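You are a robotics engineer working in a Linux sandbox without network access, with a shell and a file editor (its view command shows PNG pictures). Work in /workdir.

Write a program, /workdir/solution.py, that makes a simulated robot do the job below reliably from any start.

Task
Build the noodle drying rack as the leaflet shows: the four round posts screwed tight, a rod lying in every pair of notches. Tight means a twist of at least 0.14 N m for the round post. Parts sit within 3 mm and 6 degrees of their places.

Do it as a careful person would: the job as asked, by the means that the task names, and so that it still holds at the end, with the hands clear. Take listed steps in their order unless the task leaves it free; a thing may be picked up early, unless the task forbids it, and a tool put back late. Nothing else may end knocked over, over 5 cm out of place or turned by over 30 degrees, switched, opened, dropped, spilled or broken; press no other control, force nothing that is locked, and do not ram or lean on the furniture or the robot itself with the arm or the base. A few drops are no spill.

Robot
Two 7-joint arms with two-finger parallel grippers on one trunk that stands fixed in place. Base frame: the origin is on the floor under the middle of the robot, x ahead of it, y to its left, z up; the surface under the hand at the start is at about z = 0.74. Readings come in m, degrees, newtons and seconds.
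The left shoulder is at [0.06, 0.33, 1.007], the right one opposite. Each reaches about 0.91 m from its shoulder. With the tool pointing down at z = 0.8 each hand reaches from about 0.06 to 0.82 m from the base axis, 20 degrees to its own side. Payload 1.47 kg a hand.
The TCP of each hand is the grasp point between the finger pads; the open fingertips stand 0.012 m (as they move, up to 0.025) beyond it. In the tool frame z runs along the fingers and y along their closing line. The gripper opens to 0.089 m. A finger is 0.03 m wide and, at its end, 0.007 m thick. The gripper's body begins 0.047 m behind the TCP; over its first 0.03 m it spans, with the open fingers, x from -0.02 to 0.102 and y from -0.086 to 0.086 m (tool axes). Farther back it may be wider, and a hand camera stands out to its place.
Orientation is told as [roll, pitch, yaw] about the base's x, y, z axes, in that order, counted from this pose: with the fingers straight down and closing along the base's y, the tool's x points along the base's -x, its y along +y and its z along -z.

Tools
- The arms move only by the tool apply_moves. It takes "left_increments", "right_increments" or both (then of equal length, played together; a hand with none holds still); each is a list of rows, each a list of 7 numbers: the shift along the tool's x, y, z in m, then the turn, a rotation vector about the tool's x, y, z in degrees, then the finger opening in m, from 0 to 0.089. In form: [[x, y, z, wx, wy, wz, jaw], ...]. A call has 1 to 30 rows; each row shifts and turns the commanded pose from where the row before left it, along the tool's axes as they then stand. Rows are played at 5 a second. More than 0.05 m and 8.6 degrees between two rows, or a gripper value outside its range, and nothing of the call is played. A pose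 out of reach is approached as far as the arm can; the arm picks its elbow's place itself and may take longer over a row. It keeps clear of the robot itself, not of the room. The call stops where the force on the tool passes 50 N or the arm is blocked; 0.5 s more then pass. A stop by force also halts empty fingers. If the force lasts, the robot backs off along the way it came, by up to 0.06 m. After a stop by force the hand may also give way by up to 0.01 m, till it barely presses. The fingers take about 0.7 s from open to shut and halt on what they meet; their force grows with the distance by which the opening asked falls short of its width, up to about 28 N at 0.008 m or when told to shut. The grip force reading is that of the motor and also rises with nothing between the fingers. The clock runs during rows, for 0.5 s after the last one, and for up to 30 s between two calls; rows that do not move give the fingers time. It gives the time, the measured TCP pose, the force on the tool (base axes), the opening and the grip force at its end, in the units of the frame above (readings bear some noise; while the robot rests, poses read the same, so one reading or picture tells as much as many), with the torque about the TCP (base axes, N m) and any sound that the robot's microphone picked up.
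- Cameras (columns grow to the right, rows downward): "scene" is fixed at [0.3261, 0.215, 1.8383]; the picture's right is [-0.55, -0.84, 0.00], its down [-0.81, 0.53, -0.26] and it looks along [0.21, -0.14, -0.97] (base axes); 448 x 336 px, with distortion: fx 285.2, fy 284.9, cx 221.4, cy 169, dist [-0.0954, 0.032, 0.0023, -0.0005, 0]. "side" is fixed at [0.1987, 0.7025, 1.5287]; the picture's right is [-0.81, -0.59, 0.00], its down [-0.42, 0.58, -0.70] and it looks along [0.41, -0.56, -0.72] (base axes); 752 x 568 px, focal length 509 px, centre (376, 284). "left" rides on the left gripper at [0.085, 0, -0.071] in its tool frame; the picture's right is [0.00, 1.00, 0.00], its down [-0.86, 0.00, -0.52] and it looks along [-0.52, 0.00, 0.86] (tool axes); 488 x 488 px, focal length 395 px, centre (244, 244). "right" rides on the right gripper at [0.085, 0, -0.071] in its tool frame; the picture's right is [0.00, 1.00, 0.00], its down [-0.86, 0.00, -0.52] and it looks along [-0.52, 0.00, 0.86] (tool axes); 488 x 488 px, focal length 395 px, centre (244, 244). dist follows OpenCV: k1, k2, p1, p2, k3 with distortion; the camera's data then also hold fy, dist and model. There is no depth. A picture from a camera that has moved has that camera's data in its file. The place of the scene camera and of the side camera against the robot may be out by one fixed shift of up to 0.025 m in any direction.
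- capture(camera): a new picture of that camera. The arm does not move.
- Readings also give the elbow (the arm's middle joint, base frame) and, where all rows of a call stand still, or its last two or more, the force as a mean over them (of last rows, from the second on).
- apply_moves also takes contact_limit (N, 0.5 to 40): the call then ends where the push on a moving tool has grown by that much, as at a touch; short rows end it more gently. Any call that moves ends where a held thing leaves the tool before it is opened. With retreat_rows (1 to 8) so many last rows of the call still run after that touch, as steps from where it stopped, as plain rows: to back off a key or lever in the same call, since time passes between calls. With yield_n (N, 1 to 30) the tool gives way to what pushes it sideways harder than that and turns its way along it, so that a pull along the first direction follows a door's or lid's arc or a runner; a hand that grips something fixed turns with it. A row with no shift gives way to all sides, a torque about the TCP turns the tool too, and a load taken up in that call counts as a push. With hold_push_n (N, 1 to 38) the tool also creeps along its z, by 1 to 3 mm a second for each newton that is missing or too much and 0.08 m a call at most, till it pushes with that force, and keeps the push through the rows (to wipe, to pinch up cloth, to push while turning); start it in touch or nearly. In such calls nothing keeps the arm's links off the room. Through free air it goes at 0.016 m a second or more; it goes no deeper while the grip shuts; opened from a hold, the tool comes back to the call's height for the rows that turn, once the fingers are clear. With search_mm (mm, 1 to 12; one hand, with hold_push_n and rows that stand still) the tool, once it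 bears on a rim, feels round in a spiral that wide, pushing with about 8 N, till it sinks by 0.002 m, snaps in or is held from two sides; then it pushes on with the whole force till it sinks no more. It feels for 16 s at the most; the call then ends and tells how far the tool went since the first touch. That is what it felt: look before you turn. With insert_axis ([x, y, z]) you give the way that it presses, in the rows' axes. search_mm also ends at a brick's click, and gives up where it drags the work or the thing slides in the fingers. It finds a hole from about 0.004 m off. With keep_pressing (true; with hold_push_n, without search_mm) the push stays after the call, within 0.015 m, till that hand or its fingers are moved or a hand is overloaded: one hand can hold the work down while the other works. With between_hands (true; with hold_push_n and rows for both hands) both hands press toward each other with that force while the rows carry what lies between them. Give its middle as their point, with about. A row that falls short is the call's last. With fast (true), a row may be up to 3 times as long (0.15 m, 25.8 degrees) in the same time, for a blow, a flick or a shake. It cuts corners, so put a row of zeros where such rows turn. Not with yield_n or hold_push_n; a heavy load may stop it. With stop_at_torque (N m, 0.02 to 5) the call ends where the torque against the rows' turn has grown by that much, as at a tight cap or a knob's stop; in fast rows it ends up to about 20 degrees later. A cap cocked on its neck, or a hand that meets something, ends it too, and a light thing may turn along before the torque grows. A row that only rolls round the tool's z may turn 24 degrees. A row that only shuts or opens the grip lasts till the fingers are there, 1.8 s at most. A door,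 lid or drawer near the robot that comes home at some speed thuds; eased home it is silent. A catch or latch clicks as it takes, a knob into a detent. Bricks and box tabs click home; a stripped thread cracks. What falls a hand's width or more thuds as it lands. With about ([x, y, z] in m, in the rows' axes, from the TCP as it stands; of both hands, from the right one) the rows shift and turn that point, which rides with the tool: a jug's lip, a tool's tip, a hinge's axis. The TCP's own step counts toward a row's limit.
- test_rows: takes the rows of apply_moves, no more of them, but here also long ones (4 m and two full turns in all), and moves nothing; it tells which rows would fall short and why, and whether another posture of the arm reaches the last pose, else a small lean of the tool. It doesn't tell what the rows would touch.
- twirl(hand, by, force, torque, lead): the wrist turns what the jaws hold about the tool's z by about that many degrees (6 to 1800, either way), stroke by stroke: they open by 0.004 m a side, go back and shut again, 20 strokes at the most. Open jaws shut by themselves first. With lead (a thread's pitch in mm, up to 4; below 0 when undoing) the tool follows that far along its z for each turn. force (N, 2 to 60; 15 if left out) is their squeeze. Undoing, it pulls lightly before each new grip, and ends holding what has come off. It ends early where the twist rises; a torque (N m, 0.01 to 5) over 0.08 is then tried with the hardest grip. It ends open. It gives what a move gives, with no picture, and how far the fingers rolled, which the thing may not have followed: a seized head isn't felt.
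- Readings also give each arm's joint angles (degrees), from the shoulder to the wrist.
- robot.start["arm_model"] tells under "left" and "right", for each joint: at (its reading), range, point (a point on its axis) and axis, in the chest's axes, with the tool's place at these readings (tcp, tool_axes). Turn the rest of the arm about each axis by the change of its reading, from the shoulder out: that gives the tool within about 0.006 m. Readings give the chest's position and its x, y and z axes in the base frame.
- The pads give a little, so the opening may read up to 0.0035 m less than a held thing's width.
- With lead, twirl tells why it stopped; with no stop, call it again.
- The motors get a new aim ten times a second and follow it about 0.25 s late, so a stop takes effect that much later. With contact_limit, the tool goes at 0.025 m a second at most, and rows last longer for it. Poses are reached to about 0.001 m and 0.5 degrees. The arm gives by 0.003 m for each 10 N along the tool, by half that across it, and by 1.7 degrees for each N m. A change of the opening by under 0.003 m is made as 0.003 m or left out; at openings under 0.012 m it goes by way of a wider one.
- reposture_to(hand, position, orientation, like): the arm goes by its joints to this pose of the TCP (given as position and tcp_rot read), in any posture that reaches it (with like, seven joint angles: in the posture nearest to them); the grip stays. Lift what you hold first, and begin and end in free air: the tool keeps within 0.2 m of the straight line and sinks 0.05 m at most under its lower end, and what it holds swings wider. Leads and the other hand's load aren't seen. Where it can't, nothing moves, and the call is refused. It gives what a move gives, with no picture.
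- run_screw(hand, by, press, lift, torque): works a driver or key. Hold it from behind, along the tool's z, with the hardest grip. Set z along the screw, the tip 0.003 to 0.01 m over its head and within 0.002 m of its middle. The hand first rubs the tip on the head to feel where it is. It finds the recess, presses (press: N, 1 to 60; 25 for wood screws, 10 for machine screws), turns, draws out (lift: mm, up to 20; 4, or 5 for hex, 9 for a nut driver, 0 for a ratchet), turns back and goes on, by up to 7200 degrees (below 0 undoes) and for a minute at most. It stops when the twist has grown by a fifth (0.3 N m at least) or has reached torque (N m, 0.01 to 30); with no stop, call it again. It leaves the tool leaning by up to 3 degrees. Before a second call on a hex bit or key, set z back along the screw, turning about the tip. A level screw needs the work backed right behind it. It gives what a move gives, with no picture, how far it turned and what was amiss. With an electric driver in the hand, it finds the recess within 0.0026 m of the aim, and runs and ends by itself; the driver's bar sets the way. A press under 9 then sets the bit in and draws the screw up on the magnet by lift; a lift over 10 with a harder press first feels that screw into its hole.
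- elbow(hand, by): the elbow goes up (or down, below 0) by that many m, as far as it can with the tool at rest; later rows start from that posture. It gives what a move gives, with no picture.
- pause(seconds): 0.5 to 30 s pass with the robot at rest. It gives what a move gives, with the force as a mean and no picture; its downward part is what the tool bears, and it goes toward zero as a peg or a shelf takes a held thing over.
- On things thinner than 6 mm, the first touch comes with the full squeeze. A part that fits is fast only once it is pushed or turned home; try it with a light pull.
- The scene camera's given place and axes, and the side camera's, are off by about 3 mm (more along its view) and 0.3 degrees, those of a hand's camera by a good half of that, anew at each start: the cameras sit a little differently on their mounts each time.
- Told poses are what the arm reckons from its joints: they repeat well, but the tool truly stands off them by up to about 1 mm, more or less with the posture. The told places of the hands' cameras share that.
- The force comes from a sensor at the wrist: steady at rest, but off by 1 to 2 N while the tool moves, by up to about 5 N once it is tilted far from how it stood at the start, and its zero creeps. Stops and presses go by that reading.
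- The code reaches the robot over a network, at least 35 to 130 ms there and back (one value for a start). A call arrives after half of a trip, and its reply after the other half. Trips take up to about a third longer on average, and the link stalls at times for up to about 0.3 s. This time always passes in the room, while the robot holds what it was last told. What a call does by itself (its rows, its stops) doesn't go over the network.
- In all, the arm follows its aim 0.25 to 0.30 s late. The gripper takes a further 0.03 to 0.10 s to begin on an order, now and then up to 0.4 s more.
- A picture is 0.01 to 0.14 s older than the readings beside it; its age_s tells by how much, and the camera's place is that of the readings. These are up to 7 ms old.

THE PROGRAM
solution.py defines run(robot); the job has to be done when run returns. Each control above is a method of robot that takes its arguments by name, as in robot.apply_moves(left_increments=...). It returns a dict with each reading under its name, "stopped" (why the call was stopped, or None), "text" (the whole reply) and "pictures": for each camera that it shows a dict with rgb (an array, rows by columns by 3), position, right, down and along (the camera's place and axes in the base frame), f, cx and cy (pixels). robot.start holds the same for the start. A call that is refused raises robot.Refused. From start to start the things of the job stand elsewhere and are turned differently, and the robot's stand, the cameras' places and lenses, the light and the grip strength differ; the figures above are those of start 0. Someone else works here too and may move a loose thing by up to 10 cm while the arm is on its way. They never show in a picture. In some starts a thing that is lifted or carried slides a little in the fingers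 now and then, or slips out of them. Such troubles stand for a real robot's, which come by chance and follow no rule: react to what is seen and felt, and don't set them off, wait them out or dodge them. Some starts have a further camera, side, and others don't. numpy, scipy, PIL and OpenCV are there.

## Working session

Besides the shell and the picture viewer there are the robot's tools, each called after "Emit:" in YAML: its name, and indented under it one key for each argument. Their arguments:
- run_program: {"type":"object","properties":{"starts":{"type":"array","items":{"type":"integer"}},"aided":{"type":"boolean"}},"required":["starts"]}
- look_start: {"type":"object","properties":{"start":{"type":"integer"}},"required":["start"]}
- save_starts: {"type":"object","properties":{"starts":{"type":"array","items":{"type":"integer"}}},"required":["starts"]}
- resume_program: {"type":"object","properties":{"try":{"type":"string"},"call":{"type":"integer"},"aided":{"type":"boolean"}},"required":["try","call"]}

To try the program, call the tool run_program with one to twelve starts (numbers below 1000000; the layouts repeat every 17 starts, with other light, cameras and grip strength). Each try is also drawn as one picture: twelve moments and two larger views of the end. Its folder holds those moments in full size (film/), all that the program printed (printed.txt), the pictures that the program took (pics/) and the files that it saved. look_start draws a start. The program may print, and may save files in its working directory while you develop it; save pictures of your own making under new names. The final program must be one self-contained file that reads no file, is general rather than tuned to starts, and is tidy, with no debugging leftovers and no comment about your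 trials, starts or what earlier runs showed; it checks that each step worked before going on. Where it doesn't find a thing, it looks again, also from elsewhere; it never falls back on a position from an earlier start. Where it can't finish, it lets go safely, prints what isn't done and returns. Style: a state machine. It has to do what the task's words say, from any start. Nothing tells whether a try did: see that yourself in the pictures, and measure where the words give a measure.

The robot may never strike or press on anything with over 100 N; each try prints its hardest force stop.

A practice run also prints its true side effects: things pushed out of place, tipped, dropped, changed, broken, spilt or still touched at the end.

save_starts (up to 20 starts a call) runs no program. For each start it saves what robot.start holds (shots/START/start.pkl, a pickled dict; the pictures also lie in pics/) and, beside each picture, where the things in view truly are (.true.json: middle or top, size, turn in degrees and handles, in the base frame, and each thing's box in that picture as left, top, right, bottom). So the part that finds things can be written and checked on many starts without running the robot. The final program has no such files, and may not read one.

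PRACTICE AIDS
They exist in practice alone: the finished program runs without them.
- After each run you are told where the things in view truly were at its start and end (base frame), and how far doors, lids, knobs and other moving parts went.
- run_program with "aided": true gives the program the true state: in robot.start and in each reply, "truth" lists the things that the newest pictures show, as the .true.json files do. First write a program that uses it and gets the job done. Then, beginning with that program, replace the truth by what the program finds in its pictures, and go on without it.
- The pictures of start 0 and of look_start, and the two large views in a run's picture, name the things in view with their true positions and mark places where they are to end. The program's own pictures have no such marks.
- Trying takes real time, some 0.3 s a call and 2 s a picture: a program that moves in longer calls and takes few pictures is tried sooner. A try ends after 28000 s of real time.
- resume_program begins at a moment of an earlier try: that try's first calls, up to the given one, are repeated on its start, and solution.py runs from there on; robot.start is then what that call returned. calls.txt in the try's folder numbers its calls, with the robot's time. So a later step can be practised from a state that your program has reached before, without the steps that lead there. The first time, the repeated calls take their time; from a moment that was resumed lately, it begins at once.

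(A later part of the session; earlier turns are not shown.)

```bash
cd /workdir; cat src/e_scene.py
```

```text
# ---------------------------------------------------------------- what is where

STOCK = {RAIL: 4, ROD: 8, ROUND_POST: 4, SQUARE_POST: 4}
SURE_FIT, GOOD_FIT, FAIR_FIT = 0.58, 0.45, 0.35
THREAD, PITCH = 0.0042, 0.001       # a round post slides onto its stud up to THREAD above its seat
TOLERANCE = {SQUARE_POST: 0.0027, ROUND_POST: 0.0021, RAIL: 0.0022, ROD: 0.0018}
MAX_CORRECTIONS = 4


class Slot:
    """A place on the rack; `entry` is how far above it a part first meets what holds it."""

    def __init__(self, step, shape, place, entry, supports=()):
        self.step, self.shape, self.place, self.entry, self.supports = step, shape, place, entry, supports
        self.part, self.tight = None, False
        self.correction = None      # the shift that the part needs although it sits on its supports
        self.attempts, self.corrections = 0, 0

    def fill(self, part):
        self.part, self.tight, self.correction = part, False, None

    def ask_for(self, correction):
        self.correction = correction if self.corrections < MAX_CORRECTIONS else None

    @property
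    def done(self):
        return self.part is not None and self.correction is None and (self.tight or self.shape is not ROUND_POST)

    def __str__(self):
        return f"step {self.step}, {self.shape.name} at {np.round(self.place[:3, 3], 3).tolist()} on the base"


def rack_slots():
    """The places of all parts, by the steps of the leaflet (step 1 is the base itself)."""
    slots, holders = [], [[]] * 4
    for step, shape, level in ((2, SQUARE_POST, 0.0), (5, ROUND_POST, POST + RAIL_BODY)):
        into, onto = (TENON, STUD) if shape is SQUARE_POST else (STUD - RAIL_BODY, PIN)
        posts = [Slot(step, shape, pose((x, y, level)), into, below) for (x, y), below in zip(HOLES, holders)]
        rails = [Slot(step + 1, RAIL, pose((pair[0].place[0, 3], 0.0, level + POST), turn(Z, 90) @ LYING), onto, pair)
                 for pair in (posts[:2], posts[2:])]
        rods = [Slot(step + 2, ROD, pose((0.0, y, level + POST + RAIL_BODY + ROD_RADIUS), LYING), 0.009, rails)
                for y in NOTCHES]
        slots, holders = slots + posts + rails + rods, [[post] for post in posts]
    return slots


class Ground:
    """Heights of the table, the trays and other things, taken from their colours."""

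    def __init__(self, views, base, parts):
        parts = [part for part in parts if lowest(part) > (TABLE + TRAY) / 2]
        colour = Survey(views, parts).colours((TABLE + TRAY) / 2)
        wooden = np.logical_or(*material(colour)).astype(np.uint8)
        edge = int(np.median(np.argmax(cv2.erode(wooden, np.ones((9, 1))), 0))) - 4
        self.edge = Survey.grid[max(edge, 0), 0, 0]
        on_base = outside_base(base.pose, np.dstack([Survey.grid, wooden])) < 0.006
        other = ((wooden == 0) & ~on_base & (Survey.grid[..., 0] > self.edge + 0.004)).astype(np.uint8)
        other = cv2.morphologyEx(other, cv2.MORPH_CLOSE, np.ones((3, 3)))
        bulky = cv2.morphologyEx(other, cv2.MORPH_OPEN, np.ones((21, 21)))
        labels, trays = cv2.connectedComponents(bulky)[1], np.zeros_like(other)
        under_parts = [labels[self.cells(part.middle)] for part in parts]
        for label in {label for label in under_parts if label and under_parts.count(label) > 2}:
            corners = cv2.boxPoints(cv2.minAreaRect(cv2.findNonZero((labels == label).astype(np.uint8))))
            cv2.fillConvexPoly(trays, np.rint(corners).astype(np.int32), 1)
        elsewhere = 1 - cv2.dilate(trays, np.ones((9, 9)))
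        things = cv2.dilate(bulky * elsewhere, np.ones((31, 31))) * other * elsewhere
        things = cv2.morphologyEx(things, cv2.MORPH_CLOSE, np.ones((61, 61)))       # closed over wood-coloured print
        depth = cv2.distanceTransform(things, cv2.DIST_L2, 3) * CELL
        self.heights = np.where(trays, TRAY, TABLE + things * np.minimum(0.02 + 1.5 * depth, 0.2)).astype(np.float32)
        self.room = cv2.distanceTransform((self.heights < TABLE + 0.001).astype(np.uint8), cv2.DIST_L2, 3) * CELL
        self.heights = cv2.dilate(self.heights, np.ones((3, 3)))

    @staticmethod
    def cells(points):
        index = np.rint((np.asarray(points)[..., :2] - Survey.grid[0, 0]) / CELL).astype(int)
        return tuple(np.moveaxis(np.clip(index, 0, np.array(Survey.grid.shape[:2]) - 1), -1, 0))


def rail_roll(rail):
    return angle_between(rail[:3, 0], Z)


def outside_base(base, points):
    """How far points lie outside the outline of the base at pose `base`."""
    return np.max(np.abs(carried(inverse(base), points)[..., :2]) - BASE_HALF, -1)


class Scene:
    """The base, the parts on it and the loose ones, kept up to date from pictures."""

    def __init__(self):
        self.base, self.ground = None, None
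        self.slots, self.loose = rack_slots(), []
        self.holders = np.zeros((0, 4))      # cups, pegs and cradles on the trays, as balls
        self.mirages = []                    # matches that a closer look did not bear out
        self.snags = []                      # tool poses at which a move was stopped

    def rack(self):
        return [self.base] + [slot.part for slot in self.slots if slot.part]

    def others(self, *parts):
        return [part for part in self.rack() + self.loose if part not in parts]

    def missing(self, shape):
        return STOCK[shape] - sum(part.shape is shape for part in self.others())

    def supplier(self, arms, shape):
        """The arm that has the loose parts of this shape at hand."""
        stock = [part.middle for part in self.loose if part.shape is shape] or [self.base.middle]
        return min(arms, key=lambda arm: length(arm.shoulder - np.mean(stock, 0)))

    def height(self, points):
        on_base = outside_base(self.base.pose, points) < 0.003
        return np.maximum(self.ground.heights[Ground.cells(points)], BASE_TOP * on_base)

    def forget(self, part):
        self.loose = [other for other in self.loose if other is not part]
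        for slot in self.slots:
            if slot.part is part:
                slot.fill(None)

    def obstacles(self, *but):
        return np.vstack([self.holders] + [part.balls() for part in self.others(self.base, *but)])

    def open_space(self, *but):
        """For every cell of the ground, how far around it is level and bare."""
        heights = self.height(np.dstack([Survey.grid, self.ground.heights])).astype(np.float32)
        bare = (cv2.morphologyEx(heights, cv2.MORPH_GRADIENT, np.ones((3, 3))) < 0.002) & (heights < BASE_TOP + 0.001)
        bare &= Survey.grid[..., 0] > self.ground.edge
        bare[Ground.cells(self.obstacles(*but))] = False
        return cv2.distanceTransform(bare.astype(np.uint8), cv2.DIST_L2, 3) * CELL

    def headroom(self, tool, opening):
        """How far the hand stays above the ground."""
        corners = carried(tool, hand_corners(opening))
        return np.min(corners[:, 2] - self.height(corners))

    def clearance(self, arm, tool, opening, obstacles, load=None):
        """The smallest gap between the arm, with what it holds, and everything else; the ground may come closer."""
        gap = min(hand_gap(hand_boxes(opening), tool, obstacles), arm.forearm_gap(tool, obstacles),
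                  self.headroom(tool, opening) + 0.003)
        return min(gap, self.part_clearance(Part(load.shape, tool @ load.pose), obstacles)) if load else gap

    def part_clearance(self, part, obstacles, sagging=False):
        """The smallest gap around a held part; if `sagging`, also when it slides down and tips in the fingers."""
        balls = part.balls()[::2]
        sag = sagging * (0.014 + 0.5 * length(balls[:, :2] - part.middle[:2]))
        offsets = balls[:, None, :3] - obstacles[:, :3]
        offsets[..., 2] -= np.clip(offsets[..., 2], 0.0, sag[:, None])
        gaps = length(offsets) - balls[:, 3:] - obstacles[:, 3]
        return min(gaps.min(initial=1.0), np.min(balls[:, 2] - balls[:, 3] - sag - self.height(balls[:, :3])))

    def misgiving(self, tools):
        """A cost for tool poses like those at which a move was stopped."""
        return sum(3.0 * (length((tools - snag)[..., :2, 3]) < 0.02) * (likeness(tools, snag) > 2.95) for snag in self.snags)

    def target(self, slot):
        """Where the slot's part belongs, going by the parts that carry it."""
        place = self.base.pose @ slot.place
        supports = [support.part for support in slot.supports if support.part]
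        if not supports:
            return place
        if slot.shape is ROD:
            points = [min(carried(rail.pose, [(RAIL_BODY, 0, notch) for notch in NOTCHES]),
                          key=lambda point: length(point - place[:3, 3])) for rail in supports]
        else:
            points = [carried(post.pose, (0, 0, POST + 0.02)) for post in supports]
        shift = (np.mean(points, 0) - place[:3, 3]) * (1, 1, 0)
        if slot.shape is ROD:
            shift -= place[:3, 2] * (shift @ place[:3, 2])
        if len(points) == 2:
            place = turned(place, place[:3, 3], Z, wrapped(heading(points[1] - points[0]) - heading(place[:3, 2]), 180))
        return shifted(place, shift)

    def offset(self, slot, part):
        return part.middle - Part(slot.shape, self.base.pose @ slot.place).middle

    def misplacement(self, slot, part):
        """How far the part is from the slot's place; infinite unless it sits on the slot's supports."""
        offset, axis = self.offset(slot, part), (self.base.pose @ slot.place)[:3, 2]
        if slot.shape in STANDING:      # a post cannot sink below its seat
            seated = offset[2] < 0.004 + THREAD * (slot.shape is ROUND_POST)
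        else:                           # both ends have to be in line with their notches or pins
            reach, play, rise = (0.125, 0.0055, 0.007) if slot.shape is ROD else (0.085, 0.009, 0.004)
            aside = np.abs(np.array([offset, reach * part.pose[:3, 2]]) @ np.cross(Z, axis)).sum()
            seated = aside < play and abs(offset[2]) < rise and (slot.shape is ROD or rail_roll(part.pose) < 5.0)
        level = abs(wrapped(angle_between(part.pose[:3, 2], axis), 180)) < 5.0
        return length(offset[:2]) if seated and level and length(offset[:2]) < 0.011 else np.inf

    def way_home(self, slot):
        """The level shift that brings the slot's part to its place; a rod can only go lengthwise."""
        way, axis = -self.offset(slot, slot.part) * (1, 1, 0), (self.base.pose @ slot.place)[:3, 2]
        return axis * (way @ axis) if slot.shape is ROD else way

    def measure(self, part, views, shift, spin):
        """Where a resting part is in a close look, if it is near where it was thought to be; else None."""
        spread, others = [shift, shift, 0.0007, 0.4, 0.4, spin], self.others(part)
        found = fit([part], views, others, pose(part.middle), spread)
        result = Part(part.shape, found.motion @ part.pose)
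        if found.score < FAIR_FIT or not has_its_colour(result, found.score, views, others):
            return None
        for step in (-0.034, -0.017, 0.017, 0.034) if part.shape is RAIL else ():      # its teeth repeat
            rival = Part(RAIL, result.pose @ pose(step * Z))
            if fit([rival], views, others, pose(rival.middle), spread).score > found.score + 0.04:
                return None
        return result.pose

    def locate(self, part, views, shift, tilt, least=GOOD_FIT):
        """Fits a part's pose, searching on where the match is a poor one; returns the score, or 0 if not found."""
        roll = 0.0 if part.shape in (ROUND_POST, ROD) else tilt
        vaguest = [0.002, 0.002, 0.0005, 0, 0, 12.0] if part.shape is SQUARE_POST else [0.0005, 0.0005, 0.008, 0, 0, 0]
        best, views = Fit(np.eye(4), 0.0, 0, None), from_one_camera(part, views)
        for stage, spread in enumerate(([shift] * 3 + [tilt, tilt, roll], vaguest,
                                        [1.5 * shift] * 3 + [3 * tilt, 3 * tilt, 6 * roll], [0.001] * 3 + [1.0, 1.0, roll])):
            if stage == 0 or stage == 1 and part.shape is ROD or 0.2 < best.score < 0.66:
                trial = Part(part.shape, best.motion @ part.pose)
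                found = fit([trial], views, self.others(part), pose(trial.middle, trial.pose[:3, :3]), spread)
                if found.score > best.score and found.seen > 30:
                    best = found._replace(motion=found.motion @ best.motion)
        moved = Part(part.shape, best.motion @ part.pose)
        if best.score < least or lowest(moved) < TABLE - 0.004:
            return 0.0
        if not has_its_colour(moved, best.score, views, self.others(part)):
            return 0.0
        part.pose = moved.pose
        return best.score

    def sight_rack(self, views, focus, shift=0.002, spin=0.7, within=np.inf):
        """The motion from where the rack is believed to stand to where these views show it; None if they do not."""
        found = fit(self.rack(), views, self.loose, pose(focus), [shift, shift, 0.0005, 0.0, 0.0, spin], within)
        return found.motion if found.score > FAIR_FIT else None

    def refit_rack(self, views, shift=0.002, spin=0.7):
        """Measures anew where the base stands, with everything on it; tells whether it was seen."""
        motion = self.sight_rack(views, self.base.middle, shift, spin)
        if motion is not None:
            self.move_rack(shifted(motion, (BASE_TOP - (motion @ self.base.pose)[2, 3]) * Z))
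        return motion is not None

    def move_rack(self, motion):
        riders = [part for part in self.loose if outside_base(self.base.pose, part.middle) < 0.0]
        for part in self.rack() + riders:
            part.pose = motion @ part.pose

    def find_base(self, views):
        """Looks for the base all over the table; what stands on it goes along."""
        best = Fit(None, FAIR_FIT, 0, None)
        for guess in Survey(views).candidates(BASE, RESTS[BASE][0], TABLE, 6):
            found = fit([guess], views, [], guess.pose, [0.004, 0.004, 0.0, 0.0, 0.0, 1.5])
            if found.score > best.score:
                best = found._replace(motion=found.motion @ guess.pose)
        if best.motion is None:
            return False
        self.base = self.base or Part(BASE, best.motion)
        flip = pose(rotation=turn(Z, 180 * (best.motion[:3, 0] @ self.base.pose[:3, 0] < 0)))
        self.move_rack(best.motion @ flip @ inverse(self.base.pose))
        return True

    def is_borne(self, part):
        """Whether the part rests low down, on the base or on other parts, and reaches into nothing."""
        balls, contact = part.balls(), max(overlap(part, other) for other in self.others(part))
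        outside = outside_base(self.base.pose, balls[:, :3])
        if np.any((outside < -0.004) & (balls[:, 2] < BASE_TOP - 0.008 * (part.shape is SQUARE_POST))):
            return False
        if contact > 0.005 or self.ground and np.mean(self.ground.heights[Ground.cells(balls)] > TRAY + 0.005) > 0.2:
            return False
        return lowest(part) < (BASE_TOP + 0.006 if outside.min() < 0.0 else TRAY + 0.016) or contact > -0.005

    def find_loose(self, views, shape, floors, rests, tries):
        """Matches for the missing parts of one shape, each with its score."""
        survey, matches = Survey(views, self.others(self.base)), []
        area = self.ground is None or self.ground.heights < TRAY + 0.005
        for floor, rest in itertools.product(floors, rests):
            for guess in survey.candidates(shape, rest, floor, tries * (1 + self.missing(shape)), area):
                contact = max(overlap(guess, other) for other in self.others())
                if floor <= BASE_TOP or contact > -0.008:
                    score = self.locate(guess, views, 0.003, 1.5)
                    doubts = sum(length(guess.middle - mirage.middle) < 0.008 for mirage in self.mirages)
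                    if score and self.is_borne(guess):
                        matches.append((score - 0.1 * doubts, guess))
        return matches

    def admit(self, matches, least):
        """Takes the best matches for real parts, as long as some are missing and there is room for them."""
        for score, part in sorted(matches, key=lambda match: -match[0]):
            vacant = part not in self.loose and all(overlap(part, other) < 0.005 for other in self.others())
            if score > least and self.missing(part.shape) > 0 and vacant:
                self.loose.append(part)

    def take_stock(self, views):
        """Keeps the loose parts that are still in place and looks for the others, in likely places first."""
        self.loose = [part for part in self.loose if self.locate(part, views, 0.002, 1.0, FAIR_FIT + 0.04)]
        for slot in self.slots:         # a part may have dropped right into its place
            supported = all(support.part for support in slot.supports)
            if not slot.part and supported and self.missing(slot.shape) > 0 and not self.occupants(slot):
                part = Part(slot.shape, self.target(slot))
                if self.locate(part, views, 0.0015, 0.7, GOOD_FIT + 0.05) and np.isfinite(self.misplacement(slot, part)):
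                    slot.fill(part)
        on_rack = sorted({BASE_TOP + slot.place[2, 3] + 0.022 for slot in self.slots if slot.part and slot.shape is RAIL})
        stages = (([TRAY - 0.001], lambda shape: RESTS[shape][:1], 3),
                  ([TRAY - 0.004, BASE_TOP] + on_rack, RESTS.get, 3),
                  ([TRAY - 0.003, BASE_TOP], leaning_rests, 1))
        matches = []
        for (floors, rests, tries), shape in itertools.product(stages, STOCK):
            if self.missing(shape) > 0:
                matches += self.find_loose(views, shape, floors, rests(shape), tries)
                self.admit(matches, SURE_FIT)
        self.admit(matches, GOOD_FIT)

    def covered(self, slot):
        """Whether other parts of the rack rest on the slot's part or hide it."""
        return any(slot in other.supports or other.shape is slot.shape is ROD and other.step > slot.step
                   for other in self.slots if other.part)

    def frames_at_rest(self):
        """Whether no frame is due to be shifted and no screwing is under way; either makes the rods creep."""
        return (all(slot.correction is None for slot in self.slots if slot.shape is not ROD)
                and len({slot.done for slot in self.slots if slot.shape is ROUND_POST}) == 1)

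    def review(self, views):
        """Measures the topmost parts of the rack and notes which of them are gone, unseated or shifted."""
        for slot in reversed(self.slots):
            if not slot.part or self.covered(slot):
                continue
            part, slot.correction = slot.part, None
            if not self.locate(part, views, 0.0015, 0.7, FAIR_FIT):
                print(f"{slot}: not seen there")
                slot.fill(None)
                continue
            error = self.misplacement(slot, part)
            if np.isinf(error):
                if not slot.tight:
                    print(f"{slot}: not seated")
                    slot.fill(None)
                    self.loose.append(part)
            elif slot.shape is ROD:     # its height is hard to see, and it follows the frames when they are set right
                part.pose = shifted(self.target(slot), -self.way_home(slot))
                if error > TOLERANCE[ROD] and length(self.way_home(slot)) > 0.001 and self.frames_at_rest():
                    slot.ask_for(self.way_home(slot))
            elif error > TOLERANCE[slot.shape]:
                slot.ask_for(self.way_home(slot))
            elif slot.shape in STANDING:
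                part.pose = shifted(self.base.pose @ slot.place, THREAD * (slot.shape is ROUND_POST and not slot.tight) * Z)

    def occupants(self, slot):
        """The loose parts that lie where the slot's part belongs."""
        return [part for part in self.loose if overlap(part, Part(slot.shape, self.target(slot))) > -0.002]

    def is_astray(self, part):
        """Whether the loose part lies off the trays or by the base, where the growing rack may shut it in."""
        return abs(self.height(part.middle) - TRAY) > 0.002 or outside_base(self.base.pose, part.balls()[:, :3]).min() < 0.02

    def note_holders(self):
        """Remembers the cups, pegs and cradles that the parts rest in at the start."""
        for part in self.loose:
            if part.shape in (SQUARE_POST, ROUND_POST) and part.pose[2, 2] > 0.98:
                radius = 0.013 if part.shape is SQUARE_POST else 0.005
                self.holders = np.vstack([self.holders, [*part.pose[:2, 3], TRAY + 0.004, radius]])
            elif part.shape is ROD and part.pose[2, 3] > TRAY + 0.011:
                cradles = carried(part.pose, [(0, 0, -0.11), (0, 0, 0.11)]) - 0.008 * Z
                self.holders = np.vstack([self.holders, np.column_stack([cradles, (0.011, 0.011)])])
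```

```bash
cd /workdir; cat src/f_plan.py
```

```text
# ---------------------------------------------------------------- planning

PAD = 0.011             # how far the fingertips reach past the line along which they hold a part
SHALLOW_PAD = -0.0035   # the same for a part that is only tipped or swept
NARROW = 0.0065         # the least by which the fingers open wider than a part
LIFT = 0.035            # the straight way up that frees a part from what holds it
TIPPING = 55.0
STROKE_STEP = 8
TILTS = (0, 8, -8, 15, -15, 22, -22, 30, -30, 38, -38, 46, -46)

# How a part is held: its width, the opening to approach with, places along it to hold it by (best first), further ones
# for laying it aside, the steps in which the fingers can go round it, and the turns that leave it looking the same.
Handling = namedtuple("Handling", "width opening holds spare_holds roll_step symmetries")
Plan = namedtuple("Plan", "arm part grip opening goal cost")


def symmetries(roll_step, flips):
    return np.array([pose(rotation=turn(X, flip) @ turn(Z, roll)) for flip in flips for roll in range(0, 360, roll_step)])


def on_axis(*heights, x=0.0):
    return [(x, 0.0, z) for z in heights]


POST_HOLDS = on_axis(POST - 0.016, POST - 0.028, POST - 0.042)
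HANDLING = {
    SQUARE_POST: Handling(0.022, 0.037, POST_HOLDS, on_axis(0.035, 0.016), 90, symmetries(90, [0])),
    ROUND_POST: Handling(0.022, 0.037, POST_HOLDS, on_axis(0.035, 0.016), 15, symmetries(15, [0])),
    RAIL: Handling(0.022, 0.035, on_axis(0, 0.034, -0.034, x=0.0125), on_axis(0.06, -0.06, 0.085, -0.085, x=0.0125),
                   90, symmetries(360, [0, 180])),
    ROD: Handling(0.012, 0.021, on_axis(0, 0.025, -0.025, 0.05, -0.05, 0.075, -0.075), on_axis(0.1, -0.1, 0.125, -0.125),
                  15, symmetries(15, [0, 180]))}


def grasps(scene, part, pad=PAD, anywhere=False):
    """Tool poses that hold the part with the fingertips clear of the ground, and a cost for each."""
    handling = HANDLING[part.shape]
    first_roll = heading(part.pose[2, :2]) + 90.0 if handling.roll_step < 90 else 0.0
    tools, costs = [], []
    for roll in range(0, 360, handling.roll_step):
        closing = part.pose[:3, :3] @ toward(first_roll + roll)
        if abs(closing[2]) > (0.3 if handling.roll_step < 90 else 0.72):
            continue
        for tilt, (rank, hold) in itertools.product(TILTS, enumerate(handling.holds + anywhere * handling.spare_holds)):
            along = turn(closing, tilt) @ unit(closing * closing[2] - Z)
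            tool = pose(carried(part.pose, hold) - (finger_tip(0.0) - pad) * along,
                        np.column_stack([np.cross(closing, along), closing, along]))
            back = max(0.002 - scene.headroom(tool, handling.opening), 0.0) / max(-along[2], 0.1)
            slant = abs(along @ part.pose[:3, 2])
            if (pad - back) * np.sqrt(max(1 - slant ** 2, 0.0)) + 0.015 * slant > min(pad - 0.001, 0.004) and back < 0.015:
                tools.append(shifted(tool, -back * along))
                costs.append(0.3 * rank + 30.0 * back)
    return np.reshape(tools, (-1, 4, 4)), np.array(costs)


def strain(arm, tools):
    return np.maximum(arm.effort(tools), arm.effort(shifted(tools, LIFT * Z)))


def access(scene, arm, tool, opening, obstacles):
    """The clearance of a hand that comes straight down to `tool`."""
    return min(scene.clearance(arm, shifted(tool, height * Z), opening, obstacles) for height in (0.0, 0.02, 0.05))


def released(tool, shape):
    """The pose that lets go of a part without the lower finger sinking."""
    handling = HANDLING[shape]
    return shifted(tool, abs(tool[2, 1]) * (handling.opening - handling.width) / 2 * Z)


def plans(scene, arms, parts, goals, **manner):
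    """Ways to bring one of `parts` to one of the poses `goals`, roomy and easy ones first."""
    tables, totals = [], []
    for part in parts:
        tools, costs = grasps(scene, part, **manner)
        apart = max(outside_base(scene.base.pose, part.balls()[:, :3]).min(), 0.0)      # the rack soon shuts in near parts
        for order, arm in enumerate(arms):
            cost = costs + strain(arm, tools) + scene.misgiving(tools) + 0.3 * order + 1.5 * apart + 25.0 * min(apart, 0.12)
            picks = tools[np.isfinite(cost)]
            places = goals @ (inverse(part.pose) @ picks)[:, None]
            total = cost[np.isfinite(cost), None] + strain(arm, places) + scene.misgiving(places)
            tables += [(arm, part, picks, places, *index) for index in np.argwhere(np.isfinite(total))]
            totals += total[np.isfinite(total)].tolist()
    obstacles = {part: scene.obstacles(part) for part in parts}

    @functools.lru_cache(maxsize=None)
    def room_to_pick(arm, part, tool):
        """The room round the hand and the opening that gives it; between close neighbours the fingers open less."""
        tool, handling, ways = np.frombuffer(tool).reshape(4, 4), HANDLING[part.shape], []
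        for opening in (handling.opening, handling.width + NARROW):
            ways.append((min(access(scene, arm, tool, opening, obstacles[part]), (opening - handling.width) / 2,
                             hand_gap(hand_boxes(opening)[10:], tool, part.balls())), opening))
            if not -0.005 < ways[0][0] < 0.003:
                break
        return max(ways)

    order, tight = np.argsort(totals), []
    for index in order:
        arm, part, picks, places, pick, place = tables[index]
        room, opening = room_to_pick(arm, part, picks[pick].tobytes())
        if room > 0.0005:
            letting_go = released(places[pick, place], part.shape)
            room = min(room, access(scene, arm, letting_go, HANDLING[part.shape].opening, obstacles[part]))
            plan = Plan(arm, part, inverse(picks[pick]) @ part.pose, opening, goals[place], totals[index])
            if room > 0.003 and opening == HANDLING[part.shape].opening:
                yield plan
            elif room > 0.0005:
                tight.append(plan)
            if tight and totals[index] > tight[0].cost + 2.0:
                yield tight.pop(0)
    yield from tight


def resting_places(scene, part, rotation, near, aloof=False):
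    """Poses of the part, with these axes or turned about the vertical, on bare level ground; nearest first.

    If `aloof`, places far from the base and from other parts come first.
    """
    space, places = scene.open_space(part), []
    spots = Survey.grid[::12, ::12].reshape(-1, 2)
    remote = np.maximum(np.min([length(spots - shoulder[:2]) for shoulder in SHOULDERS.values()], 0) - 0.68, 0.0)
    for angle in range(0, 360, 30):
        axes = turn(Z, angle) @ rotation
        footprint = np.pad(spots, ((0, 0), (0, 1)))[:, None] + part.shape.balls[:, :3] @ axes.T
        room = space[Ground.cells(footprint)].min(1)
        costs = length(spots - near[:2]) + 3.0 * remote - 8.0 * np.minimum(room, 0.075 if aloof else 0.05)
        costs -= aloof * 8.0 * np.minimum(outside_base(scene.base.pose, footprint).min(1), 0.09)
        for spot, cost in zip(spots[room > 0.022], costs[room > 0.022]):
            height = scene.height(np.append(spot, 0.0)) - np.min(part.shape.edges[:, 0] @ axes[2])
            places.append((cost, pose([*spot, height], axes)))
    return [place for _, place in sorted(places, key=lambda entry: entry[0])]


def detours(scene, arms, part, goals=None):
    """Ways to put a part on a bare spot from where it can go to one of `goals`, or else out of the way.

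    A rail that lies on its side is tipped up.
    """
    variants = HANDLING[part.shape].symmetries[::max(1, 90 // HANDLING[part.shape].roll_step // 2)]
    if part.shape is RAIL and rail_roll(part.pose) > 60.0:
        roll = 90.0 * round(rail_roll(part.pose) / 90.0) - TIPPING
        places = resting_places(scene, part, LYING @ turn(Z, roll), part.middle, aloof=goals is None)[:400:2]
        if places:
            yield from plans(scene, arms, [part], (np.array(places)[:, None] @ variants).reshape(-1, 4, 4), pad=SHALLOW_PAD)
        return
    if goals is None:
        places = resting_places(scene, part, np.eye(3) if part.pose[2, 2] > 0.9 else LYING, part.middle, aloof=True)
    else:
        places = resting_places(scene, part, LYING, (part.middle + scene.base.middle) / 2)
    for place in places[:420:7]:
        start, part.pose = part.pose, place
        useful = goals is None or next(plans(scene, arms, [part], goals), None)
        part.pose = start
        if useful:
            yield from itertools.islice(plans(scene, arms, [part], place @ variants, anywhere=True), 2)


def blockers(scene, arms, parts):
    """The loose parts that keep the hand from `parts`, beginning with those in the way of the freest grasp."""
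    ranked = []
    for part, arm in itertools.product(parts, arms):
        neighbours = [other for other in scene.loose if other is not part and overlap(part, other) > -0.12]
        fixed, opening = scene.obstacles(part, *neighbours), HANDLING[part.shape].opening
        tools, costs = grasps(scene, part, anywhere=True)
        costs = costs + strain(arm, tools)
        feasible = np.argsort(costs)[:np.isfinite(costs).sum()]
        for index in feasible[::1 + len(feasible) // 60]:
            if access(scene, arm, tools[index], opening, fixed) > 0.003:
                group = [other for other in neighbours if access(scene, arm, tools[index], opening, other.balls()) < 0.003]
                ranked += [(len(group) + 0.3 * costs[index], other) for other in group]
    return list(dict.fromkeys(other for _, other in sorted(ranked, key=lambda entry: entry[0])))


def nudges(scene, arms, parts):
    """Ways to sweep parts that lie too close to a ledge away from it, between the open fingers."""
    for part in parts:
        for distance in () if len(grasps(scene, part)[0]) else (0.012, -0.012, 0.018, -0.018):
            moved = Part(part.shape, shifted(part.pose, distance * unit(np.cross(Z, part.pose[:3, 2]))))
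            if scene.part_clearance(moved, scene.obstacles(part)) > -0.003 and len(grasps(scene, moved)[0]):
                yield from plans(scene, arms, [part], moved.pose[None], pad=SHALLOW_PAD)


def can_grip(scene, arms, part):
    tools, obstacles = grasps(scene, part, anywhere=True)[0], scene.obstacles(part)
    return any(access(scene, arm, tool, HANDLING[part.shape].opening, obstacles) > 0.003
               for arm in arms for tool in tools[np.isfinite(strain(arm, tools))])


def shoving_tools(scene, part, way):
    """Tool poses with the closed fingertips behind the lying part, low enough to push it the whole `way`."""
    ahead, aside = unit(way), unit(np.cross(Z, way))
    points = carried(part.pose, part.shape.edges[:, 0])
    behind = part.middle + (np.min((points - part.middle) @ ahead) - 0.008) * ahead
    for spin, sideways, forward, offset in itertools.product(range(0, 360, 90), (0, 12, -12, 24, -24, 34, -34),
                                                             (0, 15, 30), (0.0, 0.004, -0.004, 0.008, -0.008)):
        rotation = hand_rotation(heading(ahead) + spin, sideways * aside + forward * ahead)
        tips = behind + offset * aside - np.abs(ahead @ rotation[:, :2]) @ (0.015, 0.007) * ahead
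        tool = pose(tips - finger_tip(0.0) * rotation[:, 2], rotation)
        rise = 0.002 - min(scene.headroom(shifted(tool, share * way), 0.0) for share in np.linspace(0.0, 1.0, 5))
        if rise < 0.004:
            yield shifted(tool, rise * Z), 100.0 * (abs(offset) + rise)


def shoves(scene, arms, parts):
    """Ways to push parts that lie where they cannot be gripped along their length, to where they can."""
    for part in parts:
        if abs(part.pose[2, 2]) > 0.2 or can_grip(scene, arms, part):
            continue
        obstacles, axis, open_ways = scene.obstacles(part), unit(part.pose[:3, 2] * (1, 1, 0)), {-1, 1}
        for distance, sign in itertools.product(np.arange(0.03, 0.3, 0.02), (-1, 1)):
            way = sign * distance * axis
            moved = Part(part.shape, shifted(part.pose, way))
            if moved.middle[0] < scene.ground.edge + 0.05 or scene.part_clearance(moved, obstacles) < -0.005:
                open_ways.discard(sign)
            if sign not in open_ways or not can_grip(scene, arms, moved):
                continue
            open_ways.discard(sign)
            options = [(cost + strain(arm, np.array([tool, shifted(tool, way)])).max() + scene.misgiving(tool), arm, tool)
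                       for tool, cost in shoving_tools(scene, part, way) for arm in arms]
            for cost, arm, tool in sorted(options, key=lambda option: option[0]):
                if np.isfinite(cost) and all(access(scene, arm, shifted(tool, share * way), 0.0, obstacles) > 0.003
                                             for share in np.linspace(0.0, 1.0, 9)):
                    yield Plan(arm, part, inverse(tool) @ part.pose, 0.0, moved.pose, cost)


def come_to_rest(shape, where):
    """Where a part ends up that is let go at this pose: a rail that leans on an edge falls over."""
    if shape is not RAIL:
        return where
    corners = carried(where, RAIL.edges[:, 0])
    fall = rail_roll(where) - 90.0 * np.floor((rail_roll(where) + 10.0) / 90.0)
    return turned(where, corners[corners[:, 2].argmin()], unit(np.cross(where[:3, 0], Z)), fall)


def sag_room(scene, arm, tools, obstacles):
    """The gap that the held part keeps at these tool poses even if it slides and tips."""
    return min(scene.part_clearance(Part(arm.load.shape, tool @ arm.load.pose), obstacles, sagging=True) for tool in tools)


def route(scene, arm, goal, step):
    """Poses from here to `goal`, by the lowest way over the things in between."""
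    start, obstacles = arm.aim, scene.obstacles()
    opening = round(arm.read("width"), 3)
    wanted = min(0.015, *(scene.clearance(arm, end, opening, obstacles, arm.load) - 0.002 for end in (start, goal)))
    heights = np.arange(max(start[2, 3], goal[2, 3]), max(start[2, 3], goal[2, 3], 1.19) + 0.01, 0.025)
    best, least_lack = None, np.inf
    for height in heights if arm.load else (0.0, *heights):
        corners = [shifted(end, (height - end[2, 3]) * Z) for end in (start, goal) if height > end[2, 3] + 0.002]
        poses = arm.path([corner for corner in corners for _ in range(2)] + [goal], step, 7.5)
        poses = [arm.within_reach(tool) for tool in poses[:-1]] + [goal]
        lack = max(wanted - min(scene.clearance(arm, tool, opening, obstacles, arm.load) for tool in poses), 0.0)
        if arm.load:
            level = [tool for tool in poses if tool[2, 3] > height - 0.003]
            lack += 0.1 * max(0.003 - sag_room(scene, arm, level, obstacles), 0.0)
        if lack < least_lack - 0.0005 or lack == 0.0:
            best, least_lack = poses, lack
        if lack == 0.0:
            break
    return best


def lookout(scene, arm, slot, place, other_side):
    """The lowest safe tool pose beside the way down to `place` from which the camera sees past the held part.

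    The part is not held nearer to the table's edge than it has to be.
    """
    ahead, aside = unit(place[:3, :2].T * (1, 1, 0))
    spots = [shifted(place, distance * ahead + side * aside)
             for distance in {ROD: [0.06], RAIL: [0.03]}.get(slot.shape, [0.0, 0.03]) for side in (-0.04, 0.04)]
    risks = np.array([arm.stretch(spot) / 10 + max(scene.ground.edge + 0.13 - spot[0, 3], 0.0) for spot in spots])
    options = itertools.product(slot.entry + np.arange(0.035, 0.22, 0.01), zip(-risks if other_side else risks, spots))
    obstacles, opening = scene.obstacles(), round(arm.read("width"), 3)
    best, best_room = None, -np.inf
    for height, (_, spot) in sorted(options, key=lambda option: option[0] + option[1][0]):
        tools = [arm.within_reach(shifted(tool, height * Z)) for tool in (spot, place)]
        room = min(sag_room(scene, arm, tools, obstacles), *(scene.clearance(arm, tool, opening, obstacles) for tool in tools))
        if room > best_room:
            best, best_room = tools[0], room
        if room > 0.004:
            break
    return best


def strokes(scene, arm, post):
    """The tool poses of the longest easy stroke that screws the standing round post down."""
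    hold, obstacles = carried(post.pose, POST_HOLDS[0]), scene.obstacles(post)
    opening, outward = HANDLING[ROUND_POST].opening, arm.bearing(hold)
    best, best_merit = [], -np.inf
    for lean in TILTS[:1] + TILTS[1::2]:
        rotation = hand_rotation(180.0 + outward, lean * toward(outward))
        middle = pose(hold - (finger_tip(0.0) - PAD) * rotation[:, 2], rotation)

        def usable(tool):
            return np.isfinite(arm.effort(shifted(tool, 0.015 * Z))) and scene.clearance(arm, tool, opening, obstacles) > 0.003

        halves = [list(itertools.takewhile(usable, (turned(middle, hold, Z, way * angle) for angle in range(first, 101, STROKE_STEP))))
                  for way, first in ((1, 0), (-1, STROKE_STEP))]
        stroke = halves[0][::-1] + halves[1] if halves[0] else []
        if len(stroke) > 3 and len(stroke) - 0.45 * lean > best_merit:
            best, best_merit = stroke, len(stroke) - 0.45 * lean
    return best


PUSH_OPENING = 0.07
Push = namedtuple("Push", "arm tools base")


def awkwardness(scene, arms, bases):
    """For each pose of the base, how hard its top places are for the arms that have the parts at hand."""
    total = np.zeros(len(bases))
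    for slot in scene.slots[10:]:
        tools, costs = grasps(scene, Part(slot.shape, scene.base.pose @ slot.place))
        tools = bases[:, None] @ (inverse(scene.base.pose) @ tools[costs < 0.2])
        total += np.minimum(strain(scene.supplier(arms, slot.shape), tools).min(1), 25.0)
    return total


def base_room(scene, base):
    """The margin that the base at this pose keeps from the table's edge, the trays and loose parts."""
    rim = carried(base, BASE.edges[:, 0])
    parts = np.vstack([part.balls() for part in scene.loose] + [[0, 0, 0, 0]])
    return min(rim[:, 0].min() - scene.ground.edge + 0.015, scene.ground.room[Ground.cells(rim)].min() - 0.012,
               np.min(outside_base(base, parts[:, :3]) - parts[:, 3]) - 0.025)


def pushes(scene, arms):
    """Ways to slide the base, with two fingertips on one side, to where the rack is easier to build."""
    base, slides = scene.base.pose, []
    room = min(base_room(scene, base) - 0.001, 0.0)
    for side, slant, distance, spin in itertools.product(range(4), (-18, -9, 0, 9, 18), np.arange(0.02, 0.13, 0.01),
                                                         (-14, -7, 0, 7, 14)):
        depth, width = np.roll(BASE_HALF, side)
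        inward, along = base[:3, :3] @ toward(90 * side), base[:3, :3] @ toward(90 * side + 90)
        # where on that side a push gives this motion, for a plate that rubs evenly all over
        offset = -(0.1 ** 2 * np.radians(spin) / distance + depth * toward(slant)[1]) / toward(slant)[0]
        steps = [turned(shifted(base, share * distance * turn(Z, slant + share * spin / 2) @ inward),
                        base[:3, 3] + share * distance * turn(Z, slant + share * spin / 2) @ inward, Z, share * spin)
                 for share in np.linspace(0.0, 1.0, 5)]
        if abs(offset) < width - 0.055 and all(base_room(scene, step) > room for step in steps[:0:-1]):
            slides.append((base[:3, 3] - depth * inward + offset * along, inward, steps, 10 * distance + 0.03 * abs(spin)))
    costs = awkwardness(scene, arms, np.array([slide[2][-1] for slide in slides] + [base]))
    costs[:-1] += [slide[3] + 5.0 for slide in slides]
    obstacles = scene.obstacles()
    for index in itertools.takewhile(lambda index: index < len(slides), np.argsort(costs)):
        contact, inward, steps, _ = slides[index]
        for lean, arm, flip in itertools.product((0, 10, 18, 25, 32, 38), arms, (0, 180)):
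            rotation = hand_rotation(heading(inward) + flip, -lean * inward)
            low = max(scene.height(contact - 0.03 * inward), TABLE) + 0.006
            corner = contact - (BASE_TOP - low) * (np.tan(np.radians(lean)) * inward + Z)
            tool = pose(corner - finger_tip(PUSH_OPENING) * rotation[:, 2] - 0.015 * (turn(np.cross(Z, inward), lean) @ inward),
                        rotation)
            tools = [shifted(tool, -0.014 * inward)] + [step @ inverse(base) @ tool for step in steps]
            if np.isfinite(strain(arm, np.array(tools))).all() and access(scene, arm, tools[0], PUSH_OPENING, obstacles) > 0.004 \
                    and all(hand_gap(hand_boxes(PUSH_OPENING), tool, obstacles) > 0.004 for tool in tools):
                yield Push(arm, tools, steps[-1])
                break
```

```bash
cd /workdir; sed -n 1,300p src/g_states.py
```

```text
# ---------------------------------------------------------------- the state machine

class State(enum.Enum):
    START = "raise the hands out of the way"
    SURVEY = "look over the table and find the parts"
    SHIFT_BASE = "slide the base to where its far places can be reached"
    CHOOSE = "take the next place in the leaflet's order and plan for it"
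    APPROACH = "go over the part and look at it"
    NUDGE = "sweep the part away from a ledge"
    SHOVE = "push the part out of a narrow place"
    GRASP = "take the part"
    CARRY = "bring it over its place and look at both"
    SEAT = "lower it into its place by feel"
    PUT_DOWN = "lay it on a bare spot instead"
    ADJUST = "shift a seated part to the middle of its place"
    CHECK = "look whether it sits"
    TIGHTEN = "screw a round post down"
    INSPECT = "measure the rack after a step of the leaflet"
    RECOVER = "get clear after a move was stopped"
    FINISH = "take the hands away and report"
    DONE = "return"


SURVEY_POINTS = ((0.50, 0.46), (0.71, 0.46), (0.71, 0.26), (0.50, 0.26), (0.50, 0.06), (0.71, 0.06))
HOVER = 0.07
SLIGHTLY_WOUND, BADLY_WOUND = 22.0, 65.0
SEATING_FORCE = 8.0     # newtons
FULL_TWIST, GOOD_TWIST, LEAST_TWIST = 0.2, 0.17, 0.14       # newton metres
TURNING_GRIP, MOST_TURNS, MOST_STROKES = 0.016, 7, 80
MAX_ATTEMPTS, MAX_SURVEYS, MAX_HALTS = 10, 16, 20


class Builder:
    """Each state is the method of its name, which does its work, checks it and returns the next state."""

    def __init__(self, robot):
        self.robot = robot
        self.arms = [Arm(robot, "right"), Arm(robot, "left")]       # the one at work comes first
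        self.scene = Scene()
        self.slot, self.plan, self.purpose = None, None, None       # the purpose is the state that the plan leads to
        self.goal, self.sighting = None, None       # the held part's pose in its slot, and a close look's correction
        self.inspected = 1          # the last step of the leaflet that was seen to be right
        self.surveys, self.fruitless, self.halts, self.shifts = 0, 0, 0, 0

    def run(self):
        state = State.START
        while state is not State.DONE:
            try:
                state = getattr(self, state.name.lower())()
            except Exception as trouble:        # whatever went wrong, the hand has to get clear
                print(f"stopped while trying to {state.value}: {trouble}")
                self.halts += 1
                if state is State.FINISH:
                    state = self.report()
                else:
                    state = State.RECOVER if self.halts < MAX_HALTS + 5 else State.FINISH

    # ------------------------------------------------------------ moves and looks that several states use

    @property
    def arm(self):
        return self.arms[0]

    def travel(self, goal):
        arm = self.arm
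        if self.scene.ground:
            arm.follow(route(self.scene, arm, goal, 0.02 if arm.load else 0.035))
        else:
            arm.move(goal, step=0.035)

    def head_for(self, goal):
        """Travels as near as the arm gets to `goal`, or to a roomy place above it, and relaxes the arm there."""
        arm, scene = self.arm, self.scene
        arm.jaw = arm.jaw if arm.load else JAW_OPEN
        while scene.ground and goal[2, 3] < 1.2 and scene.clearance(arm, goal, JAW_OPEN, scene.obstacles(), arm.load) < 0.045:
            goal = arm.within_reach(shifted(goal, 0.02 * Z))
        with contextlib.suppress(OutOfReach):
            self.travel(goal)
            if SLIGHTLY_WOUND < arm.winding < BADLY_WOUND:
                arm.unwind()

    def park(self):
        """Takes the hand aside and high up, where even a badly wound arm has room to relax."""
        arm = self.arm
        rotation = hand_rotation(180.0 + 20.0 * arm.side, (15.0, 0.0))
        for _ in range(2):
            self.head_for(pose(np.array([0.42, 0.5 * arm.side, 1.2]) - rotation @ CAMERA, rotation))
            if arm.winding < BADLY_WOUND or arm.pose[2, 3] < 1.1:
                break
            arm.unwind()

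    def use(self, arm):
        if arm is not self.arm or arm.winding > BADLY_WOUND:
            self.park()
        if arm is not self.arm:
            self.arms.reverse()

    def snapshot_from(self, camera):
        self.head_for(self.arm.overhead(np.asarray(camera)))
        return self.arm.snapshot()

    def rack_views(self, offsets=((-1, -1), (-1, 1), (1, 1), (1, -1))):
        top = max(part.balls()[:, 2].max() for part in self.scene.rack())
        middle = self.scene.base.middle * (1, 1, 0) + max(top + 0.32, 1.15) * Z - 0.03 * X
        return [self.arm.view(self.snapshot_from(middle + 0.064 * np.array([x, y, 0]))) for x, y in offsets]

    def calibrate(self, snapshots):
        """Finds how the camera sits on the hand, from views of the base with the hand turned three ways."""
        arm, base = self.arm, self.scene.base
        outward = arm.bearing(base.middle)
        spot = arm.shoulder + min(length((base.middle - arm.shoulder)[:2]), 0.64) * toward(outward)
        arm.move(pose([*spot[:2], 1.05], hand_rotation(180.0 + outward)), step=0.035)
        views = []
        for spin in (-120.0, 0.0, 120.0):
            arm.move(pose([*spot[:2], 0.96], hand_rotation(180.0 + outward + spin)), step=0.035)
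            views.append(arm.view())
        arm.rise(0.1)
        views += [arm.view(snapshot) for snapshot in snapshots]
        found = fit([base], views, [], base.pose, [0.003, 0.003, 0, 0, 0, 1.0], mount_spread=[0.0015, 0.0015, 0.004, 0.2, 0.2, 0.2])
        if found.score > FAIR_FIT:
            arm.mount, base.pose = arm.mount @ found.mount, found.motion @ base.pose

    def let_go(self, shape):
        """Opens the fingers and draws them back."""
        arm = self.arm
        arm.jaw, arm.load = HANDLING[shape].opening, None
        tool = released(arm.aim, shape)
        arm.play([tool] * 3)
        arm.move(arm.within_reach(tool @ pose(-0.03 * Z)), step=0.008)
        arm.rise(HOVER - 0.025)

    def lose_sight_of(self, part):
        print(f"a {part.shape.name} is not where it was seen")
        self.scene.forget(part)
        self.scene.mirages.append(part)
        return State.SURVEY

    # ------------------------------------------------------------ the states

    def start(self):
        for _ in range(2):
            self.arms.reverse()
            self.arm.jaw = JAW_OPEN
            self.arm.rise(max(1.08 - self.arm.pose[2, 3], 0.0))
            self.park()
        return State.SURVEY

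    def survey(self):
        scene, first = self.scene, self.scene.ground is None
        if self.surveys == MAX_SURVEYS:
            return State.FINISH
        elsewhere = 0.05 * toward(137.0 * self.surveys) * (self.surveys > 0)
        self.surveys += 1
        snapshots = {}
        for arm in list(self.arms):
            self.use(arm)
            snapshots[arm] = [self.snapshot_from(elsewhere + (x, y * arm.side, 1.19)) for x, y in SURVEY_POINTS]

        def views():
            return [arm.view(snapshot) for arm in self.arms for snapshot in snapshots[arm]]

        if first:
            for arm in self.arms:
                arm.balance = white_balance([picture for picture, _ in snapshots[arm]])
            if not scene.find_base(views()):
                return State.SURVEY
            for arm in list(self.arms):
                self.use(arm)
                self.calibrate(snapshots[arm])
            scene.take_stock(views())
            scene.ground = Ground(views(), scene.base, scene.loose)
            scene.note_holders()
        else:
            if not scene.refit_rack(views(), 0.004, 1.5) and not scene.find_base(views()):
                return State.SURVEY
            close_views = self.rack_views()
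            scene.refit_rack(close_views)
            scene.review(close_views)
            scene.take_stock(views() + close_views)
        missing = {shape.name: scene.missing(shape) for shape in STOCK if scene.missing(shape) > 0}
        self.fruitless = self.fruitless + 1 if missing else 0
        if missing:
            print(f"not found: {missing}")
        return State.SURVEY if 0 < self.fruitless < 3 else State.SHIFT_BASE

    def shift_base(self):
        scene = self.scene
        if self.shifts == 4 or len(scene.rack()) > 1:
            return State.CHOOSE
        for push in itertools.islice(pushes(scene, list(self.arms)), 12):
            self.use(push.arm)
            if self.arm.can_follow([shifted(push.tools[0], LIFT * Z), *push.tools]):
                break
        else:
            return State.CHOOSE
        self.shifts += 1
        arm = self.arm
        arm.jaw = PUSH_OPENING
        self.travel(arm.within_reach(shifted(push.tools[0], HOVER * Z)))
        if scene.refit_rack([arm.view()]):
            arm.move(shifted(push.tools[0], LIFT * Z))
            if not arm.feel_through(push.tools[0]):
                arm.play(arm.path(push.tools[1:], 0.005, 2.0), contact_limit=30)
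                scene.move_rack(arm.pose @ inverse(push.tools[1]))
                arm.move(arm.within_reach(arm.pose @ inverse(push.tools[1]) @ push.tools[0]), step=0.005)
            arm.rise(HOVER)
        views = self.rack_views()
        return State.SHIFT_BASE if scene.find_base(views) and scene.refit_rack(views) else State.SURVEY

    def choose(self):
        scene = self.scene
        unfinished = [slot for slot in scene.slots if not slot.done]
        step = min((slot.step for slot in unfinished), default=scene.slots[-1].step + 1)
        self.inspected = min(self.inspected, step - 1)
        if self.inspected < step - 1:
            return State.INSPECT
        if not unfinished:
            return State.FINISH
        slot = self.slot = max((slot for slot in unfinished if slot.step == step), key=lambda slot: (
            bool(slot.part or scene.occupants(slot)),
            length(scene.target(slot)[:3, 3] - scene.supplier(self.arms, slot.shape).shoulder)))
        if slot.correction is not None:
            slot.corrections += 1
        elif slot.attempts >= MAX_ATTEMPTS:
            return State.FINISH
        else:
            slot.attempts += 1
            if slot.part:
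                return State.TIGHTEN
        for self.purpose, options in self.ways_to_fill(slot):
            for self.plan in itertools.islice(options, 25):
                pick, place = np.array([self.plan.part.pose, self.plan.goal]) @ inverse(self.plan.grip)
                self.use(self.plan.arm)
                if self.arm.can_follow([shifted(pick, LIFT * Z), pick, shifted(place, LIFT * Z), place]):
                    return State.APPROACH
        print(f"{slot}: no way to get a part there")
        if slot.part:
            slot.correction, slot.corrections = None, MAX_CORRECTIONS
            return State.CHOOSE
        slot.attempts += 2
        scene.loose = [part for part in scene.loose if part.shape is not slot.shape]        # they are looked for afresh
        return State.SURVEY

    def ways_to_fill(self, slot):
        """Groups of plans, each with its purpose; what lies in the slot or astray is moved first."""
        scene, arms, occupants = self.scene, list(self.arms), self.scene.occupants(slot)
        if slot.part:
            yield State.ADJUST, plans(scene, arms, [slot.part], shifted(slot.part.pose, slot.correction)[None])
            return
        goals = scene.target(slot) @ HANDLING[slot.shape].symmetries
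        stock = [part for part in scene.loose if part.shape is slot.shape]
        strays = [part for part in stock if scene.is_astray(part)]
        if slot.attempts == 1:      # before the rack grows in the way
            yield State.NUDGE, nudges(scene, arms, stock)
        for parts in [occupants] if occupants else [strays, stock] if 0 < len(strays) < len(stock) else [stock]:
            if len(occupants) <= 1:
                yield State.CARRY, plans(scene, arms, [part for part in parts if part in stock], goals)
            for part in parts:
                yield State.PUT_DOWN, detours(scene, arms, part, None if occupants else goals)
            yield State.NUDGE, nudges(scene, arms, parts)
            for part in blockers(scene, arms, parts)[:6]:
                yield State.PUT_DOWN, detours(scene, arms, part)
            yield State.SHOVE, shoves(scene, arms, parts)

    def approach(self):
        arm, scene, part = self.arm, self.scene, self.plan.part
        if part.shape is ROD:       # its ends, and the second rail, are out of sight from close by
            if not scene.refit_rack(self.rack_views([(0, 0)])):
                return State.SURVEY
            where = scene.measure(part, [arm.view(self.snapshot_from(part.middle + 0.33 * Z - 0.02 * X))], 0.003, 0.7)
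            if where is None:
                return self.lose_sight_of(part)
            part.pose = where
        arm.jaw = self.plan.opening
        self.travel(arm.within_reach(shifted(part.pose @ inverse(self.plan.grip), HOVER * Z)))
        if not self.follow_with_eye(part, 0.003):
            return self.lose_sight_of(part)
        return self.purpose if self.purpose in (State.NUDGE, State.SHOVE) else State.GRASP

    def follow_with_eye(self, part, shift):
        """Corrects the part's pose by a close look; tells whether it is there, or may be there behind others."""
        view = self.arm.view()
        if len(view.outline([part], self.scene.others(part))[0]) < 30:
            return True
        where = self.scene.measure(part, [view], shift, 2.5)
        if where is not None:
            lengthwise = (where[:3, 3] - part.pose[:3, 3]) @ where[:3, 2] if part.shape is ROD else 0.0
            part.pose = shifted(where, -lengthwise * where[:3, 2])
        return where is not None

    def straddle(self):
        """Lowers the fingers to their planned place at the part."""
        arm, pick = self.arm, self.plan.part.pose @ inverse(self.plan.grip)
        if arm.feel_through(arm.within_reach(shifted(pick, (HOVER - 0.015) * Z)), shifted(pick, LIFT * Z), pick):
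            if arm.pose[2, 3] - pick[2, 3] > 0.004:
                raise Halted("the fingers met something on the way down")
            arm.rise(0.0015)
```

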